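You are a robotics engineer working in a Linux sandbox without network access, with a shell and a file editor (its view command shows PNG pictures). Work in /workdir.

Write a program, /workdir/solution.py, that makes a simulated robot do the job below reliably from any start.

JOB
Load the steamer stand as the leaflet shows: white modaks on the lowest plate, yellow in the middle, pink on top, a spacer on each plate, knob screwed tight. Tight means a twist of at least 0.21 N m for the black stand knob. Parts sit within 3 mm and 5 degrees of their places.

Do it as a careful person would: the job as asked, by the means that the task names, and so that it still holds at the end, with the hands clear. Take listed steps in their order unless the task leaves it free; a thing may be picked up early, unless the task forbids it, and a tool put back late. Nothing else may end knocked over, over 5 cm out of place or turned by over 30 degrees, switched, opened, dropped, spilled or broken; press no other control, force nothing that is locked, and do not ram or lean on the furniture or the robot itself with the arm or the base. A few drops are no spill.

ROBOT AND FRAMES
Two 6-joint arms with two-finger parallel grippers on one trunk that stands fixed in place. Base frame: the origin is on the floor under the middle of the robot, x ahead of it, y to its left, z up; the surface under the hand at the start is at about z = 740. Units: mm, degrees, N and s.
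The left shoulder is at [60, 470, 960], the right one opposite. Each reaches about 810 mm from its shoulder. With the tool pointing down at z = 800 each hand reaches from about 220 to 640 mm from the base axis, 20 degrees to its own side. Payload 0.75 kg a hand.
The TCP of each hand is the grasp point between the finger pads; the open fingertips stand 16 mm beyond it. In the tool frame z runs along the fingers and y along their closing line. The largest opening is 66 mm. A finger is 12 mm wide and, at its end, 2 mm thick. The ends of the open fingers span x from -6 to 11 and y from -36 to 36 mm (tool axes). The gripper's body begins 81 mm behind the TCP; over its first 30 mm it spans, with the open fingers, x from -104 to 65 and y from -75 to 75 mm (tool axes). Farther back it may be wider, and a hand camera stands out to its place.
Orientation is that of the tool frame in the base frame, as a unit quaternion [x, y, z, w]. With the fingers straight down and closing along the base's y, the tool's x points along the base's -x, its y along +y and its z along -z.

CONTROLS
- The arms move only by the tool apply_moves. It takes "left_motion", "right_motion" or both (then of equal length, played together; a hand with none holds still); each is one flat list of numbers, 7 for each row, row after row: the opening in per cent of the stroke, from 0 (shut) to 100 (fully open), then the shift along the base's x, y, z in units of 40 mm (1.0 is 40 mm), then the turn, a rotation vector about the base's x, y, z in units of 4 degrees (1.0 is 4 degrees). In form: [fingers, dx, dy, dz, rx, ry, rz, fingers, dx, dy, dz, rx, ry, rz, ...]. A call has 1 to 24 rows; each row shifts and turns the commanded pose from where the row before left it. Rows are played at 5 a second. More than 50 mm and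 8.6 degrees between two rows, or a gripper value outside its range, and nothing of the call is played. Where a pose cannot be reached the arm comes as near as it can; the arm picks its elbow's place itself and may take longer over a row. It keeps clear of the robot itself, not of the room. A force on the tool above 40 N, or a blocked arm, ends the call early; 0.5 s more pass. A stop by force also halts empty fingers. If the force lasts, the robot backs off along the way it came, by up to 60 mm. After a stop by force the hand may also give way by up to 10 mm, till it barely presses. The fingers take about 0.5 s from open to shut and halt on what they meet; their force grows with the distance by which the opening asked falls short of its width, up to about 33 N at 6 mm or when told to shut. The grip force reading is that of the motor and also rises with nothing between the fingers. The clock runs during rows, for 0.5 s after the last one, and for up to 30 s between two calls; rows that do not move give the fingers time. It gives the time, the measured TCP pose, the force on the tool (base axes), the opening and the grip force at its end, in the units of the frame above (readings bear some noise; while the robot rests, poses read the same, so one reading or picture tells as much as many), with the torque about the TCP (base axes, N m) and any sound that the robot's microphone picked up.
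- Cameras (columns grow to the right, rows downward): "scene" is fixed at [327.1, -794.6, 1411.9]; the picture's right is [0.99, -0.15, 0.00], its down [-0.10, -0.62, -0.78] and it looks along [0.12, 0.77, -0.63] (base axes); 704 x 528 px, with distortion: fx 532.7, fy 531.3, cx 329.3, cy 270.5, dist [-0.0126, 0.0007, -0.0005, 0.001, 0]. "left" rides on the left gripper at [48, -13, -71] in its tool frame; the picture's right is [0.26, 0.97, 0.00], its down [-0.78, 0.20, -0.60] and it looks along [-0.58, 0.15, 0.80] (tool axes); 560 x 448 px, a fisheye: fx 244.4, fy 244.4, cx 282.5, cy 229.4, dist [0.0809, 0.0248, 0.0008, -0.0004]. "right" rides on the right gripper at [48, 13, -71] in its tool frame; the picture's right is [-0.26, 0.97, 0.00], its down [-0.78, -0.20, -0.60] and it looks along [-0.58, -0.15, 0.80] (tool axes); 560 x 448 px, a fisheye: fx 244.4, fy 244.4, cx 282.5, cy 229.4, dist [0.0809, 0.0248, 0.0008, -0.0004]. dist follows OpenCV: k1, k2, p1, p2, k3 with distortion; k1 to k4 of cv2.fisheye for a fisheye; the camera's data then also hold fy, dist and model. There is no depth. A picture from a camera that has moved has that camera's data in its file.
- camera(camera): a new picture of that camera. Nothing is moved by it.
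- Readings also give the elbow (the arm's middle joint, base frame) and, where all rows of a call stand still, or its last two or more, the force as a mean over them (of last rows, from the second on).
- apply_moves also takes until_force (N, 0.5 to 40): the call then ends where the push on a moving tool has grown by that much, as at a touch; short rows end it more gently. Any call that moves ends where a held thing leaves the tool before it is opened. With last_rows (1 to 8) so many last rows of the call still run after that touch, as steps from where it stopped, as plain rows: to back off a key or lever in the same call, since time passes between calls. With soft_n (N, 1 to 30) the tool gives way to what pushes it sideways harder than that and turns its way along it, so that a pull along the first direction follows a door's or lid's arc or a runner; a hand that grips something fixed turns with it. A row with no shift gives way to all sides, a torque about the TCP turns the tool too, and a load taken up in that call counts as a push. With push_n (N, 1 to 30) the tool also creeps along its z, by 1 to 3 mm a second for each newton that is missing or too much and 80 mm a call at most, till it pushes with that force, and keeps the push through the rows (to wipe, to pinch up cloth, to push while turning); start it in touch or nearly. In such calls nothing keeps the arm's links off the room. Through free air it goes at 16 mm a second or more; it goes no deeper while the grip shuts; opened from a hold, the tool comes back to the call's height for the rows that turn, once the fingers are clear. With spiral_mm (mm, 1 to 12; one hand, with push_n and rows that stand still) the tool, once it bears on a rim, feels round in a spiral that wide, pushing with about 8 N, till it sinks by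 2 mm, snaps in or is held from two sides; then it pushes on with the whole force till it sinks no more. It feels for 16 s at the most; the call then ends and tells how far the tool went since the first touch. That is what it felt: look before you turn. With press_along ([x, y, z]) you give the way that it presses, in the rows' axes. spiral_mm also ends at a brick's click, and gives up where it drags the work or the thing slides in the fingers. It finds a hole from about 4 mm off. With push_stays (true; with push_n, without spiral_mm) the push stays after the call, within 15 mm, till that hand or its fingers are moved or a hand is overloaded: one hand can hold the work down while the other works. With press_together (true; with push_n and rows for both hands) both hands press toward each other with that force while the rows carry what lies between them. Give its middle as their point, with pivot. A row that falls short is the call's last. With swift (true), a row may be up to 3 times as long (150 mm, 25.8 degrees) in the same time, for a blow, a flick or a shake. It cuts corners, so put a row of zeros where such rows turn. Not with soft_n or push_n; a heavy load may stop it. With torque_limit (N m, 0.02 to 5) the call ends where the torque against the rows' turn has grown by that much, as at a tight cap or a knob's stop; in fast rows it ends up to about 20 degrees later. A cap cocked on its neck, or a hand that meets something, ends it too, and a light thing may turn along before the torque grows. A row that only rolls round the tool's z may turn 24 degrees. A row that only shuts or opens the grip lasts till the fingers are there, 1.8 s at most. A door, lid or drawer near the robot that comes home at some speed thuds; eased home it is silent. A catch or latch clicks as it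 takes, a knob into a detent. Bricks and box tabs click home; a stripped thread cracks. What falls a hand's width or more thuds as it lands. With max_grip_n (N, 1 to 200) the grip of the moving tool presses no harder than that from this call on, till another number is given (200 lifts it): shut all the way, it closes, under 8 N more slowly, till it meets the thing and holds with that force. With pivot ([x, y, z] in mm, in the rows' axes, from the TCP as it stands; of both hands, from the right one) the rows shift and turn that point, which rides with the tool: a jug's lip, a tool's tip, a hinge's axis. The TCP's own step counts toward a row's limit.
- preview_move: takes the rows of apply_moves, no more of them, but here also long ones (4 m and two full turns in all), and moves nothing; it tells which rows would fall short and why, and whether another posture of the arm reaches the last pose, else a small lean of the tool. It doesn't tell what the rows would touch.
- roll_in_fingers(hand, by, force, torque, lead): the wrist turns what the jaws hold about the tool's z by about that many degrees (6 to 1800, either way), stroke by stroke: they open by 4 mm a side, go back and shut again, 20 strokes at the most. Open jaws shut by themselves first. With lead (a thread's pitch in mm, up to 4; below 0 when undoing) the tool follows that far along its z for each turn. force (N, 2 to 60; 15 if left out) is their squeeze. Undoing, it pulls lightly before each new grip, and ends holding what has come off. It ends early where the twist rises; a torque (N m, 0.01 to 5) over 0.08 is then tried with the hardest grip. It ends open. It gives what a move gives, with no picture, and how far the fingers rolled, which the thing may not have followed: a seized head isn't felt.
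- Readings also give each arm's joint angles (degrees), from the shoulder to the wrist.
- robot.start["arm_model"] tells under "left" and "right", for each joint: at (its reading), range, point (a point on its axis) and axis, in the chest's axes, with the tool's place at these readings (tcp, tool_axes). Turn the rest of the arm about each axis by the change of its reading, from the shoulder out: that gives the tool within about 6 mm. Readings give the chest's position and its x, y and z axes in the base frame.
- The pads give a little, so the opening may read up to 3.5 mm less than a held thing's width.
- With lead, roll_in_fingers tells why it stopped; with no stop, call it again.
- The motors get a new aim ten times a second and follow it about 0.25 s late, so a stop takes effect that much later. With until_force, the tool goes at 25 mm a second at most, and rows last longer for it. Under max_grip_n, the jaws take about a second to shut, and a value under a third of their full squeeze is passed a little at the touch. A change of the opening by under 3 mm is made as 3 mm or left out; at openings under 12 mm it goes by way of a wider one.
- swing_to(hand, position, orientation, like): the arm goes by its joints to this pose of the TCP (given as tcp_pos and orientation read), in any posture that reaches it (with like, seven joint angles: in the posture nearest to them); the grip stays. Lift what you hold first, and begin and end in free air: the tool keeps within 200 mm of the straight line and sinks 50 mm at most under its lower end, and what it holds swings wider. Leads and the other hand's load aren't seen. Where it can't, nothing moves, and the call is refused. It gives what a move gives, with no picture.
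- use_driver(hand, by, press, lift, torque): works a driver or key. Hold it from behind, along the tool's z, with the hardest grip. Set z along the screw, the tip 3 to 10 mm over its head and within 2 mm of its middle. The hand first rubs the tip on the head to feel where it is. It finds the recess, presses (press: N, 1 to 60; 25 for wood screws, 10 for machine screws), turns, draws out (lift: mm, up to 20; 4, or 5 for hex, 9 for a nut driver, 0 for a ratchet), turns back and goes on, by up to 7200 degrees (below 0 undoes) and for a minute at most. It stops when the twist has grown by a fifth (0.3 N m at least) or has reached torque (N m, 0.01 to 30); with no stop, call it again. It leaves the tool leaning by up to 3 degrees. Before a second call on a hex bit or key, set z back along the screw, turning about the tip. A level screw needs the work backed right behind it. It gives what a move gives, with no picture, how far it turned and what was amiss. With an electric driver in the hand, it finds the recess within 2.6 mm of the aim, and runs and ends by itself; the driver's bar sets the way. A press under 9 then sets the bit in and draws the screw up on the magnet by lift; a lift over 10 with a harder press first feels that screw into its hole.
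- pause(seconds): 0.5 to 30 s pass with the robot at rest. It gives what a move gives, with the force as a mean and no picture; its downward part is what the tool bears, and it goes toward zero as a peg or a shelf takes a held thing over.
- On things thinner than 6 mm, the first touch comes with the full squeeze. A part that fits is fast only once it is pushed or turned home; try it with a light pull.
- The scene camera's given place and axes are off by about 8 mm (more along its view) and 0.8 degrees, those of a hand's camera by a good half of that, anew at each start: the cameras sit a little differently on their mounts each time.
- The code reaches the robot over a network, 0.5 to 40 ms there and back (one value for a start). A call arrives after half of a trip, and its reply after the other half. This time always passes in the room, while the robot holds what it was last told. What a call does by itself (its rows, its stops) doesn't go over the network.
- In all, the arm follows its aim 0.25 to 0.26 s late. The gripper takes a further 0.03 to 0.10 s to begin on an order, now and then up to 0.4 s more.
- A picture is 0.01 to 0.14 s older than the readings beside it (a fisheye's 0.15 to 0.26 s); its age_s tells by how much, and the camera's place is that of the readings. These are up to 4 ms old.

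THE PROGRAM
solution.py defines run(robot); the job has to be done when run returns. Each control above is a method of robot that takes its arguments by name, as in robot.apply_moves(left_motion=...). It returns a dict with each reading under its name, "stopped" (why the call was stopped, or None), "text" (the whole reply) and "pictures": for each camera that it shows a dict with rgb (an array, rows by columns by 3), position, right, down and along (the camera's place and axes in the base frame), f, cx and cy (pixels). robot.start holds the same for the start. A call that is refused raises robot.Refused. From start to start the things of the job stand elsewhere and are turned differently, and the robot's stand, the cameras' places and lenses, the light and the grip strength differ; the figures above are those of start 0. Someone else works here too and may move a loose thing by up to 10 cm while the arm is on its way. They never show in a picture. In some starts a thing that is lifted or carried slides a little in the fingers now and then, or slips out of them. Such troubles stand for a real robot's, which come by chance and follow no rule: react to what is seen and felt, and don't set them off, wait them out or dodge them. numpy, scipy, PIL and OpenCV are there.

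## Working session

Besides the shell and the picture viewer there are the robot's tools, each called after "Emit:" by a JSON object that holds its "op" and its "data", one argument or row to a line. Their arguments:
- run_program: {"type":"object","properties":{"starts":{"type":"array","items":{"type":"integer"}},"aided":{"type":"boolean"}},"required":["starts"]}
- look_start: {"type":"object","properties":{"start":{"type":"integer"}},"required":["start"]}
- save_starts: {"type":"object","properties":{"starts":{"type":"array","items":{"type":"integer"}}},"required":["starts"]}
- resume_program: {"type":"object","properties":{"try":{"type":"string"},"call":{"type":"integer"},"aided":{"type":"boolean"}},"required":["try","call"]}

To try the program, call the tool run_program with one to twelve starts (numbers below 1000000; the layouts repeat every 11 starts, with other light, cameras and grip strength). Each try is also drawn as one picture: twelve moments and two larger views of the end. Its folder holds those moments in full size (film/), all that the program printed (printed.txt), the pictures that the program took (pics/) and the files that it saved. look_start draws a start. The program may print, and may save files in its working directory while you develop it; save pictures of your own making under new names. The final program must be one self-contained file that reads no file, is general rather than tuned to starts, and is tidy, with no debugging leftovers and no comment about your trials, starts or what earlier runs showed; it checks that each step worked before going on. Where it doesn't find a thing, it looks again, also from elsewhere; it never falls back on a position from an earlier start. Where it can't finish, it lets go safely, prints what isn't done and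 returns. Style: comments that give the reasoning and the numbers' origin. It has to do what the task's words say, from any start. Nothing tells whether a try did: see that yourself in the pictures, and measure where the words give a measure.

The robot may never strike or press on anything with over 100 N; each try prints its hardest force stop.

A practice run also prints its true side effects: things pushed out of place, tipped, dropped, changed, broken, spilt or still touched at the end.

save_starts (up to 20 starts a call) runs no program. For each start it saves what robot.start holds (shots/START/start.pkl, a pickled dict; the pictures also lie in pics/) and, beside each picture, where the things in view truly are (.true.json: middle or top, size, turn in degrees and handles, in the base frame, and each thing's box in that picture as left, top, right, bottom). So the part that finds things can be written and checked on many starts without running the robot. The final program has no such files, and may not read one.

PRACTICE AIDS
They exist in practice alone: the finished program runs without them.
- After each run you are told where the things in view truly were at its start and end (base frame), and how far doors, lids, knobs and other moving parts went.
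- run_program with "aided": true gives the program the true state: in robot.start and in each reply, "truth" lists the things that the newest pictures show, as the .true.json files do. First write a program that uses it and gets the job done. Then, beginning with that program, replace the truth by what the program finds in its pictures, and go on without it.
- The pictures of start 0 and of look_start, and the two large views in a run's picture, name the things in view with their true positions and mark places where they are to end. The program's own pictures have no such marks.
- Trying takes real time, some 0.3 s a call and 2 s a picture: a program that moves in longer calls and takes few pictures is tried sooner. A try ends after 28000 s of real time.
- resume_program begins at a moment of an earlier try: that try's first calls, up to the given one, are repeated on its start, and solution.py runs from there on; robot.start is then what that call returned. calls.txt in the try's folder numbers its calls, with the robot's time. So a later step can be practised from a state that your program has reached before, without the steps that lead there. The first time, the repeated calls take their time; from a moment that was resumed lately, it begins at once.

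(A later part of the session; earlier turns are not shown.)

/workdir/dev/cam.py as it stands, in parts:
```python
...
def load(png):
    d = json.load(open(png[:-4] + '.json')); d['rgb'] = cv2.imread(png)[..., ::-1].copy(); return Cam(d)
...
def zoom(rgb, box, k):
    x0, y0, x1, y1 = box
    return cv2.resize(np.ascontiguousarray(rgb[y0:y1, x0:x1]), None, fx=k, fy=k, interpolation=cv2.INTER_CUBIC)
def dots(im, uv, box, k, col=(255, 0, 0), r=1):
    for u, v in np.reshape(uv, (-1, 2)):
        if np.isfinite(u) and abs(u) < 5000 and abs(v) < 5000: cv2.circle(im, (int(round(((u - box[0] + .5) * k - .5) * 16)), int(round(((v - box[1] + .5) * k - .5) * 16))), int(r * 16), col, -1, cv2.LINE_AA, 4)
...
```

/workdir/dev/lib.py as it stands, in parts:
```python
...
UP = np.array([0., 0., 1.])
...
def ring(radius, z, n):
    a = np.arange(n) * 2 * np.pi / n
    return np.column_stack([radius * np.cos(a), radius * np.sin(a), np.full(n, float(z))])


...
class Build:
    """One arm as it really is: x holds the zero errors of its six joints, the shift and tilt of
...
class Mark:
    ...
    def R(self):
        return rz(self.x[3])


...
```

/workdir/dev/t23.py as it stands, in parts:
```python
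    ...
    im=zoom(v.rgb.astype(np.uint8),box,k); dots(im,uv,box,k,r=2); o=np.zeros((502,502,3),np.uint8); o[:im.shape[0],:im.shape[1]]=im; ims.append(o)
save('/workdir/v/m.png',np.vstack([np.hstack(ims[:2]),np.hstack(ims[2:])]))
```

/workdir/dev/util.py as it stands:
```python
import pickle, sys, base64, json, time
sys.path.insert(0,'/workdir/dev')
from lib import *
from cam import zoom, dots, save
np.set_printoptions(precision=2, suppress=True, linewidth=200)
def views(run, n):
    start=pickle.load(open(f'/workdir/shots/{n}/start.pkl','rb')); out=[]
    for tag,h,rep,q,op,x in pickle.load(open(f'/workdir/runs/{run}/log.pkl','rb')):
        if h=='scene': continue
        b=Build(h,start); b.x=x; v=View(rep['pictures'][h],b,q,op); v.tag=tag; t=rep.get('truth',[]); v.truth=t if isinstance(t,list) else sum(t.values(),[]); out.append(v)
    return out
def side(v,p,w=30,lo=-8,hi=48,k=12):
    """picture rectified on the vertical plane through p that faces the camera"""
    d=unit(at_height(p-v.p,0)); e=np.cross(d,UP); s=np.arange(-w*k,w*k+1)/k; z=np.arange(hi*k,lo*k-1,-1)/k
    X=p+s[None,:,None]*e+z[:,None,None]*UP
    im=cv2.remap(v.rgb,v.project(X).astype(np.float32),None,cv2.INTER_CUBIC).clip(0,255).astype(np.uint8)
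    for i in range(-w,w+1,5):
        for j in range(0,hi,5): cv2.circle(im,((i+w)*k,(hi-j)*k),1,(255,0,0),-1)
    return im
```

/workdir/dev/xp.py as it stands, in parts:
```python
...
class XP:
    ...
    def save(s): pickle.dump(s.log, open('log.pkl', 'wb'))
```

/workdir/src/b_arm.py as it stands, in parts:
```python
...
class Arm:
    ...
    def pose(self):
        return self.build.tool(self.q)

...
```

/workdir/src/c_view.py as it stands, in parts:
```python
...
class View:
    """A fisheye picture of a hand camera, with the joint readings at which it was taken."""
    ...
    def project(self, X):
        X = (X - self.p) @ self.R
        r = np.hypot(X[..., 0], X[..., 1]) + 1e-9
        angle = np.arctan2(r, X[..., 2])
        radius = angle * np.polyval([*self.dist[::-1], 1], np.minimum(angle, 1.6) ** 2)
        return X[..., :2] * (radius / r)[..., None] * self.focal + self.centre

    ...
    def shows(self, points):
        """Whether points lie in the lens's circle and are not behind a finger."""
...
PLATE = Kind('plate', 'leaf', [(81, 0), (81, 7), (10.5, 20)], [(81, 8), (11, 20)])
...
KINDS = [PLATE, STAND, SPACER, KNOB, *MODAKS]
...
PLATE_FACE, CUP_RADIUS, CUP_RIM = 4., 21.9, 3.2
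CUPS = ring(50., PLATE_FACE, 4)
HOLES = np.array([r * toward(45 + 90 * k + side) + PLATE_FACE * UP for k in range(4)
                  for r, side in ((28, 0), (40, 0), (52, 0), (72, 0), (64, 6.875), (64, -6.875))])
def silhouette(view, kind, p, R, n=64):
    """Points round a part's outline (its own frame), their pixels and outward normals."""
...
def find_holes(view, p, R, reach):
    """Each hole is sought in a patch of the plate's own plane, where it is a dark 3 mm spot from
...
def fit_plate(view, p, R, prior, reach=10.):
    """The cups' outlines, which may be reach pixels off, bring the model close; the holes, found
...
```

Emit:
{"op": "run_program", "data": {
  "starts": [0,1,5],
  "aided": true
}}

```text
start 0: the program ran to its end; ended at 211 s after 86 calls; force stops 0; side effects: none; picture: runs/013_start0/film.png
truly, at the start (base frame, mm): steamer stand foot middle [551.0, -63.0, 840.0], turned -96.0 degrees; steamer plate middle [435.0, 147.0, 750.0], turned -78.0 degrees; brass spacer middle [369.0, 281.0, 756.0], turned -13.0 degrees; white modak middle [387.0, -437.0, 764.0], turned 1.0 degrees; white modak middle [345.0, -300.0, 764.0], turned -73.0 degrees; white modak middle [551.0, -236.0, 764.0], turned -100.0 degrees; white modak middle [573.0, -305.0, 764.0], turned -63.0 degrees; steamer plate middle [692.0, 129.0, 750.0], turned -85.0 degrees; brass spacer middle [506.0, 394.0, 756.0], turned 106.0 degrees; yellow modak middle [594.0, -374.0, 764.0], turned -26.0 degrees; yellow modak middle [504.0, -326.0, 764.0], turned -174.0 degrees; yellow modak middle [456.0, -416.0, 764.0], turned 112.0 degrees; yellow modak middle [483.0, -257.0, 764.0], turned 149.0 degrees; steamer plate middle [681.0, 376.0, 750.0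], turned 145.0 degrees; brass spacer middle [302.0, 220.0, 756.0], turned 136.0 degrees; pink modak middle [414.0, -278.0, 764.0], turned 38.0 degrees
truly, at the end (base frame, mm): steamer stand foot middle [310.0, -6.0, 840.0], turned -76.0 degrees; steamer plate middle [435.0, 147.0, 750.0], turned -78.0 degrees; brass spacer middle [369.0, 281.0, 756.0], turned -13.0 degrees; white modak middle [387.0, -437.0, 764.0], turned 1.0 degrees; white modak middle [345.0, -300.0, 764.0], turned -73.0 degrees; white modak middle [551.0, -236.0, 764.0], turned -100.0 degrees; white modak middle [573.0, -305.0, 764.0], turned -63.0 degrees; steamer plate middle [692.0, 129.0, 750.0], turned -85.0 degrees; brass spacer middle [506.0, 394.0, 756.0], turned 106.0 degrees; yellow modak middle [594.0, -374.0, 764.0], turned -26.0 degrees; yellow modak middle [504.0, -326.0, 764.0], turned -174.0 degrees; yellow modak middle [456.0, -416.0, 764.0], turned 112.0 degrees; yellow modak middle [483.0, -257.0, 764.0], turned 149.0 degrees; steamer plate middle [681.0, 376.0, 750.0], turned 145.0 degrees; brass spacer middle [302.0, 220.0, 756.0], turned 136.0 degrees; pink modak middle [414.0, -278.0, 764.0], turned 38.0 degrees
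[56 139s] map plate 3 [675. 385.] [432. 152.] [689. 137.]
[56 139s] map stand 1 [549. -57.]
[56 139s] map spacer 3 [501. 401.] [298. 223.] [364. 285.]
[56 139s] map knob 1 [524. 337.]
[56 139s] map white modak 4 [ 390. -433.] [ 346. -297.] [ 575. -298.] [ 553. -232.]
[56 139s] map yellow modak 4 [ 458. -410.] [ 598. -365.] [ 484. -251.] [ 507. -319.]
[56 139s] map pink modak 4 [ 436. -342.] [ 367. -365.] [ 526. -389.] [ 416. -272.]
[56 139s] gauge 0.75 [-1.2 -0.4  0. ]
[56 139s] chi [0.6 1.4 1.7 3.3] 3 [True, True]
[56 139s] CHECKPOINT 1
[56 139s] bring_stand
[59 154s]    sight<bring_stand stand [548.8 -58.3 740.9] lean 0.2 d [-0.6 -1.1  0.9 -0.2  0.1 -0.5] seen 0.75 share 0.87 fill 1.00 | est-true [-1.8 -2.   0.9] tilt 0
[62 160s]    shut 7.6 33.3 q [ 30.  51.  75.  75.  34. -99.]
[69 179s]    sight<bring_stand stand [308.4  -4.9 740.8] lean 0.3 d [0.1 3.2 0.8 0.3 0.2 0.3] seen 0.72 share 0.74 fill 0.97 | est-true [-0.4 -2.5  0.8] tilt 0
[71 186s] CHECKPOINT 2
[71 186s] thread plate
[71 186s] locate_rod h-115 t52
[74 192s]    rod -0.39 at -36
[76 194s]    rod 0.69 at -14
[78 197s]    rod 1.34 at 3
[78 197s]  -> locate_rod [309.7  -2.5 740. ]
[78 197s] take left plate [431.6 152.3 740. ] h13 t52
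[82 206s]    sight<take plate [430.3 151.3 739.7] lean 0.2 d [-1.4 -1.  -0.3 -0.2  0.1 -0.1] holes 17 | est-true [-1.6 -0.9 -0.3] tilt 0
[84 210s]    settle True 1 [-0.3  0.  -0.9  0.2 -0.   0.1]
[85 210s]    sight<take plate NO FIT [430.3 151.3 739.7] | est-true [-1.6 -0.9 -0.3] tilt 0
Traceback (most recent call last):
  File "solution.py", line 1515, in run
    step(); checkpoint(job, k + 1)
    ~~~~^^
  File "solution.py", line 1512, in <lambda>
    for kind in MODAKS: steps += [lambda: job.thread(PLATE), lambda: job.thread(SPACER), lambda: job.park(job.left)] + [lambda kind=kind: job.fill(kind)] * 4 + [lambda: job.park(job.right)]
                                          ~~~~~~~~~~^^^^^^^
  File "solution.py", line 1480, in wrapped
    r = f(s, *a, **k)
  File "solution.py", line 1345, in thread
    self.take(arm, thing, up)
    ~~~~~~~~~^^^^^^^^^^^^^^^^
  File "solution.py", line 1480, in wrapped
    r = f(s, *a, **k)
  File "solution.py", line 1210, in take
    self.sight(arm, thing, 1.5)
    ~~~~~~~~~~^^^^^^^^^^^^^^^^^
  File "solution.py", line 1184, in sight
    raise Trouble(f'the {thing.kind.name} is not where it was')
<run_path>.Trouble: the plate is not where it was

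start 1: the program ran to its end; ended at 170 s after 68 calls; force stops 0; side effects: none; picture: runs/013_start1/film.png
truly, at the start (base frame, mm): steamer stand foot middle [581.0, -140.0, 840.0], turned -92.0 degrees; steamer plate middle [461.0, 67.0, 750.0], turned -101.0 degrees; brass spacer middle [468.0, 220.0, 756.0], turned 160.0 degrees; white modak middle [446.0, -463.0, 764.0], turned -15.0 degrees; white modak middle [443.0, -319.0, 764.0], turned -89.0 degrees; white modak middle [659.0, -315.0, 764.0], turned -116.0 degrees; white modak middle [660.0, -387.0, 764.0], turned -79.0 degrees; steamer plate middle [671.0, 102.0, 750.0], turned -78.0 degrees; brass spacer middle [377.0, 275.0, 756.0], turned -149.0 degrees; yellow modak middle [662.0, -459.0, 764.0], turned -42.0 degrees; yellow modak middle [588.0, -389.0, 764.0], turned 170.0 degrees; yellow modak middle [518.0, -462.0, 764.0], turned 96.0 degrees; yellow modak middle [587.0, -317.0, 764.0], turned 133.0 degrees; steamer plate middle [666.0, 368.0, 750.0], turned 107.0 degrees; brass spacer middle [519.0, 235.0, 756.0], turned 156.0 degrees; pink modak middle [515.0, -318.0, 764.0], turned 22.0 degrees
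truly, at the end (base frame, mm): steamer stand foot middle [581.0, -140.0, 840.0], turned -92.0 degrees; steamer plate middle [459.0, 69.0, 750.0], turned -107.0 degrees; white modak middle [446.0, -463.0, 764.0], turned -15.0 degrees; white modak middle [443.0, -319.0, 764.0], turned -89.0 degrees; white modak middle [659.0, -315.0, 764.0], turned -116.0 degrees; white modak middle [660.0, -387.0, 764.0], turned -79.0 degrees; steamer plate middle [671.0, 102.0, 750.0], turned -78.0 degrees; brass spacer middle [377.0, 275.0, 756.0], turned -149.0 degrees; yellow modak middle [662.0, -459.0, 764.0], turned -42.0 degrees; yellow modak middle [588.0, -389.0, 764.0], turned 170.0 degrees; yellow modak middle [518.0, -462.0, 764.0], turned 96.0 degrees; yellow modak middle [587.0, -317.0, 764.0], turned 133.0 degrees; steamer plate middle [666.0, 368.0, 750.0], turned 107.0 degrees; brass spacer middle [519.0, 235.0, 756.0], turned 156.0 degrees; pink modak middle [515.0, -318.0, 764.0], turned 22.0 degrees; pink modak middle [516.0, -390.0, 764.0], turned 59.0 degrees
[57 144s] map plate 3 [667. 365.] [458.  64.] [668.  98.]
[57 144s] map stand 1 [ 577. -141.]
[57 144s] map spacer 3 [519. 235.] [379. 273.] [466. 216.]
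[57 144s] map knob 1 [515. 387.]
[57 144s] map white modak 4 [ 440. -463.] [ 655. -389.] [ 654. -318.] [ 438. -327.]
[57 144s] map yellow modak 4 [ 657. -460.] [ 514. -462.] [ 582. -319.] [ 583. -390.]
[57 144s] map pink modak 4 [ 440. -392.] [ 585. -461.] [ 511. -390.] [ 510. -322.]
[57 144s] gauge -0.48 [-3.1  1.6  0. ]
[57 144s] chi [1.4 2.3 4.3 7. ] 3 [True, True]
[57 144s] CHECKPOINT 1
[57 144s] bring_stand
[57 144s] take left plate [458.3  64.  740. ] h-71 t52
[60 159s]    sight<take plate [460.3  65.7 739.8] lean 0.0 d [ 2.   1.7 -0.2 -0.  -0.  -0.2] holes 17 | est-true [ 1.8  0.9 -0.2] tilt 0
[64 166s]    settle True 3 [ 0.1 -0.4  0.6 -0.7  0.  -0.6]
[65 166s]    sight<take plate [460.8  65.8 740.2] lean 0.1 d [ 0.5  0.1  0.5  0.  -0.1  0.3] holes 10 | est-true [2.3 1.  0.2] tilt 0
[66 168s]    shut 20.9 24.2 q [ -35.   45.   99. -111.   28.  133.]
[67 170s]   !! apply_moves stopped in row 6 (left hand): the held thing left the tool; the commanded pose is now the measured one ['stopped in row 6 (left hand): the held thing left the tool; the commanded pose is now the measured one']
Traceback (most recent call last):
  File "solution.py", line 1515, in run
    step(); checkpoint(job, k + 1)
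    ~~~~^^
  File "solution.py", line 1480, in wrapped
    r = f(s, *a, **k)
  File "solution.py", line 1276, in bring_stand
    self.take(self.left, thing, pointing(*ways[0][1:]))
    ~~~~~~~~~^^^^^^^^^^^^^^^^^^^^^^^^^^^^^^^^^^^^^^^^^^
  File "solution.py", line 1480, in wrapped
    r = f(s, *a, **k)
  File "solution.py", line 1221, in take
    arm.line(p + HOVER * UP, R, 15)
    ~~~~~~~~^^^^^^^^^^^^^^^^^^^^^^^
  File "solution.py", line 308, in line
    self.follow(self.paced([self.q, *way], speed), free, **options)
    ~~~~~~~~~~~^^^^^^^^^^^^^^^^^^^^^^^^^^^^^^^^^^^^^^^^^^^^^^^^^^^^
  File "solution.py", line 279, in follow
    raise Trouble(f'the {self.side} arm was stopped: {stopped}')
<run_path>.Trouble: the left arm was stopped: stopped in row 6 (left hand): the held thing left the tool; the commanded pose is now the measured one

start 5: the program ran to its end; ended at 194 s after 82 calls; force stops 0; side effects: none; picture: runs/013_start5/film.png
truly, at the start (base frame, mm): steamer stand foot middle [453.0, 35.0, 840.0], turned -114.0 degrees; steamer plate middle [513.0, 245.0, 750.0], turned -105.0 degrees; brass spacer middle [528.0, 527.0, 756.0], turned -122.0 degrees; white modak middle [474.0, -321.0, 764.0], turned -23.0 degrees; white modak middle [492.0, -178.0, 764.0], turned -97.0 degrees; white modak middle [706.0, -205.0, 764.0], turned -124.0 degrees; white modak middle [697.0, -277.0, 764.0], turned -87.0 degrees; steamer plate middle [737.0, 226.0, 750.0], turned -72.0 degrees; brass spacer middle [535.0, 377.0, 756.0], turned -67.0 degrees; yellow modak middle [688.0, -348.0, 764.0], turned -50.0 degrees; yellow modak middle [626.0, -268.0, 764.0], turned 162.0 degrees; yellow modak middle [545.0, -330.0, 764.0], turned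 88.0 degrees; yellow modak middle [635.0, -196.0, 764.0], turned 125.0 degrees; steamer plate middle [773.0, 467.0, 750.0], turned -37.0 degrees; brass spacer middle [374.0, 381.0, 756.0], turned 3.0 degrees; pink modak middle [564.0, -187.0, 764.0], turned 14.0 degrees
truly, at the end (base frame, mm): steamer stand foot middle [299.0, -1.0, 840.0], turned -103.0 degrees; steamer plate middle [418.0, 250.0, 750.0], turned -105.0 degrees; brass spacer middle [528.0, 527.0, 756.0], turned -122.0 degrees; white modak middle [474.0, -321.0, 764.0], turned -23.0 degrees; white modak middle [492.0, -178.0, 764.0], turned -97.0 degrees; white modak middle [706.0, -205.0, 764.0], turned -124.0 degrees; white modak middle [697.0, -277.0, 764.0], turned -87.0 degrees; steamer plate middle [737.0, 226.0, 750.0], turned -72.0 degrees; brass spacer middle [535.0, 377.0, 756.0], turned -67.0 degrees; yellow modak middle [688.0, -348.0, 764.0], turned -50.0 degrees; yellow modak middle [626.0, -268.0, 764.0], turned 162.0 degrees; yellow modak middle [545.0, -330.0, 764.0], turned 88.0 degrees; yellow modak middle [635.0, -196.0, 764.0], turned 125.0 degrees; steamer plate middle [773.0, 467.0, 750.0], turned -37.0 degrees; brass spacer middle [374.0, 381.0, 756.0], turned 3.0 degrees; pink modak middle [564.0, -187.0, 764.0], turned 14.0 degrees
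[52 126s] map plate 3 [737. 233.] [769. 474.] [418. 252.]
[52 126s] map stand 1 [456.  37.]
[52 126s] map spacer 3 [524. 531.] [372. 383.] [534. 381.]
[52 126s] map knob 1 [453. 411.]
[52 126s] map white modak 4 [ 699. -270.] [ 707. -199.] [ 493. -174.] [ 477. -315.]
[52 126s] map yellow modak 4 [ 688. -342.] [ 548. -324.] [ 636. -190.] [ 627. -261.]
[52 126s] map pink modak 4 [ 564. -182.] [ 556. -253.] [ 485. -244.] [ 619. -332.]
[52 126s] gauge 0.82 [ 3.  -3.8  0. ]
[52 126s] chi [0.5 0.7 1.3 2.1] 4 [True, True]
[52 126s] CHECKPOINT 1
[52 126s] bring_stand
[55 140s]    sight<bring_stand stand [455.7  35.  741. ] lean 0.2 d [ 0.1 -2.4  1.  -0.  -0.2  1.7] seen 0.64 share 0.90 fill 1.00 | est-true [ 0.3 -2.7  1. ] tilt 0
[58 148s]    shut 7.5 33.2 q [ 42.  50.  76.  75.  33. -99.]
[66 167s]    sight<bring_stand stand [301.3  -2.5 739.8] lean 0.3 d [ 0.1  0.3 -0.2  0.  -0.1  1.1] seen 0.69 share 0.66 fill 0.95 | est-true [-0.7 -2.  -0.2] tilt 0
[68 173s] CHECKPOINT 2
[68 173s] thread plate
[68 173s] locate_rod h-115 t52
[71 179s]    rod -1.70 at -39
[73 182s]    rod -0.27 at -19
[75 184s]    rod 1.11 at 1
[75 184s]  -> locate_rod [302.4   1.5 740. ]
[75 184s] take left plate [417.6 252.5 740. ] h-104 t52
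[78 190s]    sight<take plate [418.5 253.  739.8] lean 0.1 d [ 0.9  0.5 -0.2 -0.   0.1  0. ] holes 18 | est-true [ 1.1  0.8 -0.2] tilt 0
[80 194s]    settle True 1 [-0.4 -0.2 -0.5 -0.1  0.2 -0.6]
[81 194s]    sight<take plate NO FIT [418.5 253.  739.8] | est-true [ 1.1  0.8 -0.2] tilt 0
Traceback (most recent call last):
  File "solution.py", line 1515, in run
    step(); checkpoint(job, k + 1)
    ~~~~^^
  File "solution.py", line 1512, in <lambda>
    for kind in MODAKS: steps += [lambda: job.thread(PLATE), lambda: job.thread(SPACER), lambda: job.park(job.left)] + [lambda kind=kind: job.fill(kind)] * 4 + [lambda: job.park(job.right)]
                                          ~~~~~~~~~~^^^^^^^
  File "solution.py", line 1480, in wrapped
    r = f(s, *a, **k)
  File "solution.py", line 1345, in thread
    self.take(arm, thing, up)
    ~~~~~~~~~^^^^^^^^^^^^^^^^
  File "solution.py", line 1480, in wrapped
    r = f(s, *a, **k)
  File "solution.py", line 1210, in take
    self.sight(arm, thing, 1.5)
    ~~~~~~~~~~^^^^^^^^^^^^^^^^^
  File "solution.py", line 1184, in sight
    raise Trouble(f'the {thing.kind.name} is not where it was')
<run_path>.Trouble: the plate is not where it was
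```

```bash
cd /workdir; cat >> dev/util.py <<'E'
import glob
def rundir(run): return glob.glob(f'/workdir/runs/{run}*')[0]
def logged(run):
    d=rundir(run); L=pickle.load(open(d+'/log.pkl','rb')); V={}
    for e in L['log']:
        f=f"{d}/pics/{e['n']:03d}_{e['side']}.png"; pic=dict(e['pic'],rgb=cv2.imread(f)[...,::-1].copy())
        b=Build.__new__(Build); b.__dict__.update(e['build']); v=View(pic,b,e['q'],e['opening']); v.tag,v.truth,v.n=e['tag'],e['truth'],e['n']; V[e['n']]=v
    K={k.name:k for k in KINDS}
    return V,[(V[f[0]],K[f[1]],*f[2:]) for f in L['fits']]
def overlay(v,kind,p,R,col=(255,0,0),im=None,k=1.5):
    box=(0,0,560,448)
    if im is None: im=zoom(v.rgb.astype(np.uint8),box,k)
    if kind is PLATE: X=np.vstack([HOLES,np.repeat(CUPS,36,0)+CUP_RIM*UP+CUP_RADIUS*np.tile(ring(1,0,36),(4,1))])@R.T+p
    else: X=silhouette(v,kind,p,R)[0]@R.T+p
    dots(im,v.project(X[v.shows(X)]),box,k,col,1.2); return im
def grid(ims,c=2):
    ims=ims+[ims[0]*0]*(-len(ims)%c); save('/workdir/v/m.png',np.vstack([np.hstack(ims[i:i+c]) for i in range(0,len(ims),c)]))
E
cat > dev/t24.py <<'E'
from util import *
ims=[]
for run in ('013_start0','013_start5','013_start1'):
    V,F=logged(run); v,kind,p,R,prior,reach,tag=F[-1]
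    f=fit_plate(v,p,R,prior,13); print(run,f and f.holes,f and f.pose()[0]-p, len(find_holes(v,p,R,3)), v.shows(HOLES@R.T+p).sum())
    ims.append(overlay(v,kind,p,R)[:400])
    if f: overlay(v,kind,*f.pose(),(0,255,255),ims[-1])
grid(ims)
E
cd dev; python3 t24.py
```

```text
[ WARN:0@0.214] global loadsave.cpp:275 findDecoder imread_('/workdir/runs/013_start0/pics/006_left.png'): can't open/read file: check file path/integrity
Traceback (most recent call last):
  File "/workdir/dev/t24.py", line 4, in <module>
    V,F=logged(run); v,kind,p,R,prior,reach,tag=F[-1]
        ~~~~~~^^^^^
  File "/workdir/dev/util.py", line 25, in logged
    f=f"{d}/pics/{e['n']:03d}_{e['side']}.png"; pic=dict(e['pic'],rgb=cv2.imread(f)[...,::-1].copy())
                                                                      ~~~~~~~~~~~~~^^^^^^^^^^
TypeError: 'NoneType' object is not subscriptable
```

View /workdir/v/m.png

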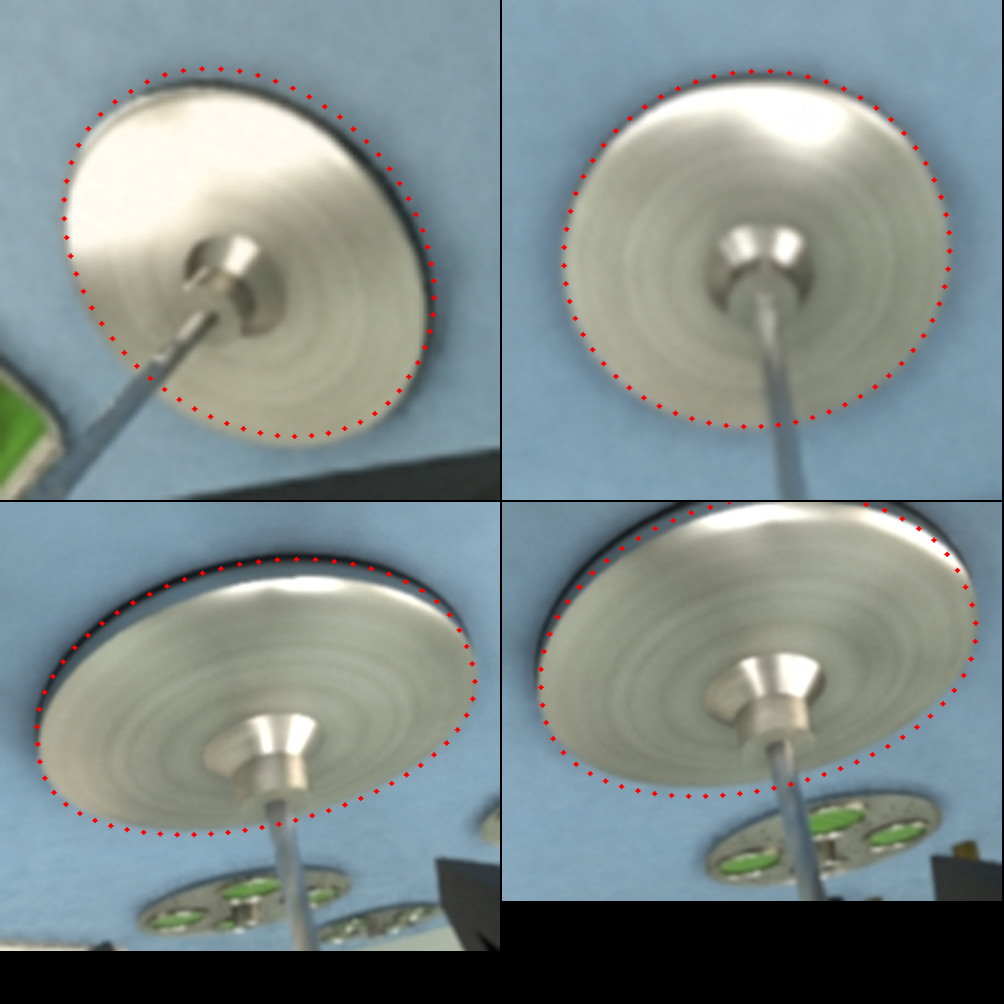

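```bash
cd /workdir; ls runs/013_start0/pics/*.png | xargs -n1 basename | tr '\n' ' '; sed -n 1,9p runs/013_start0/calls.txt; tail -n 3 runs/013_start0/calls.txt; python3 -c "
import pickle;print([e['n'] for e in pickle.load(open('runs/013_start0/log.pkl','rb'))['log']])"
```

```text
000_left.png 000_right.png 000_scene.png 008_left.png 010_left.png 013_left.png 015_left.png 019_right.png 022_right.png 024_right.png 027_right.png 031_left.png 033_left.png 036_left.png 040_left.png 045_left.png 049_left.png 052_left.png 058_right.png 060_right.png 064_right.png 068_right.png 072_right.png 079_right.png 092_right.png 098_left.png 100_left.png 102_left.png 107_left.png 110_left.png 111_scene.png 1 0.8 s swing_to
2 5.3 s apply_moves
3 6.0 s swing_to
4 9.1 s apply_moves
5 10.4 s apply_moves
6 10.4 s camera
7 13.8 s apply_moves
8 13.8 s camera
9 17.5 s apply_moves
84 210.5 s apply_moves
85 210.5 s camera
86 210.5 s camera
[6, 8, 10, 12, 15, 17, 19, 21, 24, 26, 28, 31, 34, 37, 39, 43, 45, 48, 51, 54, 59, 69, 74, 76, 78, 82, 85]
```

```bash
cd /workdir; python3 - <<'E'
s=open('dev/util.py').read()
s=s.replace("""    for e in L['log']:
        f=f"{d}/pics/{e['n']:03d}_{e['side']}.png"; pic""","""    files=sorted((f for f in glob.glob(d+'/pics/*.png') if 'scene' not in f),key=lambda f:int(f.split('/')[-1].split('_')[0]))[-len(L['log']):]
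    for e,f in zip(L['log'],files):
        pic""")
open('dev/util.py','w').write(s)
E
cd dev; python3 t24.py
```

```text
013_start0 2 [-0.39  0.2  -1.65] 14 24
013_start5 3 [ 0.67  2.01 -0.86] 9 24
013_start1 10 [0.46 0.1  0.47] 10 17
```

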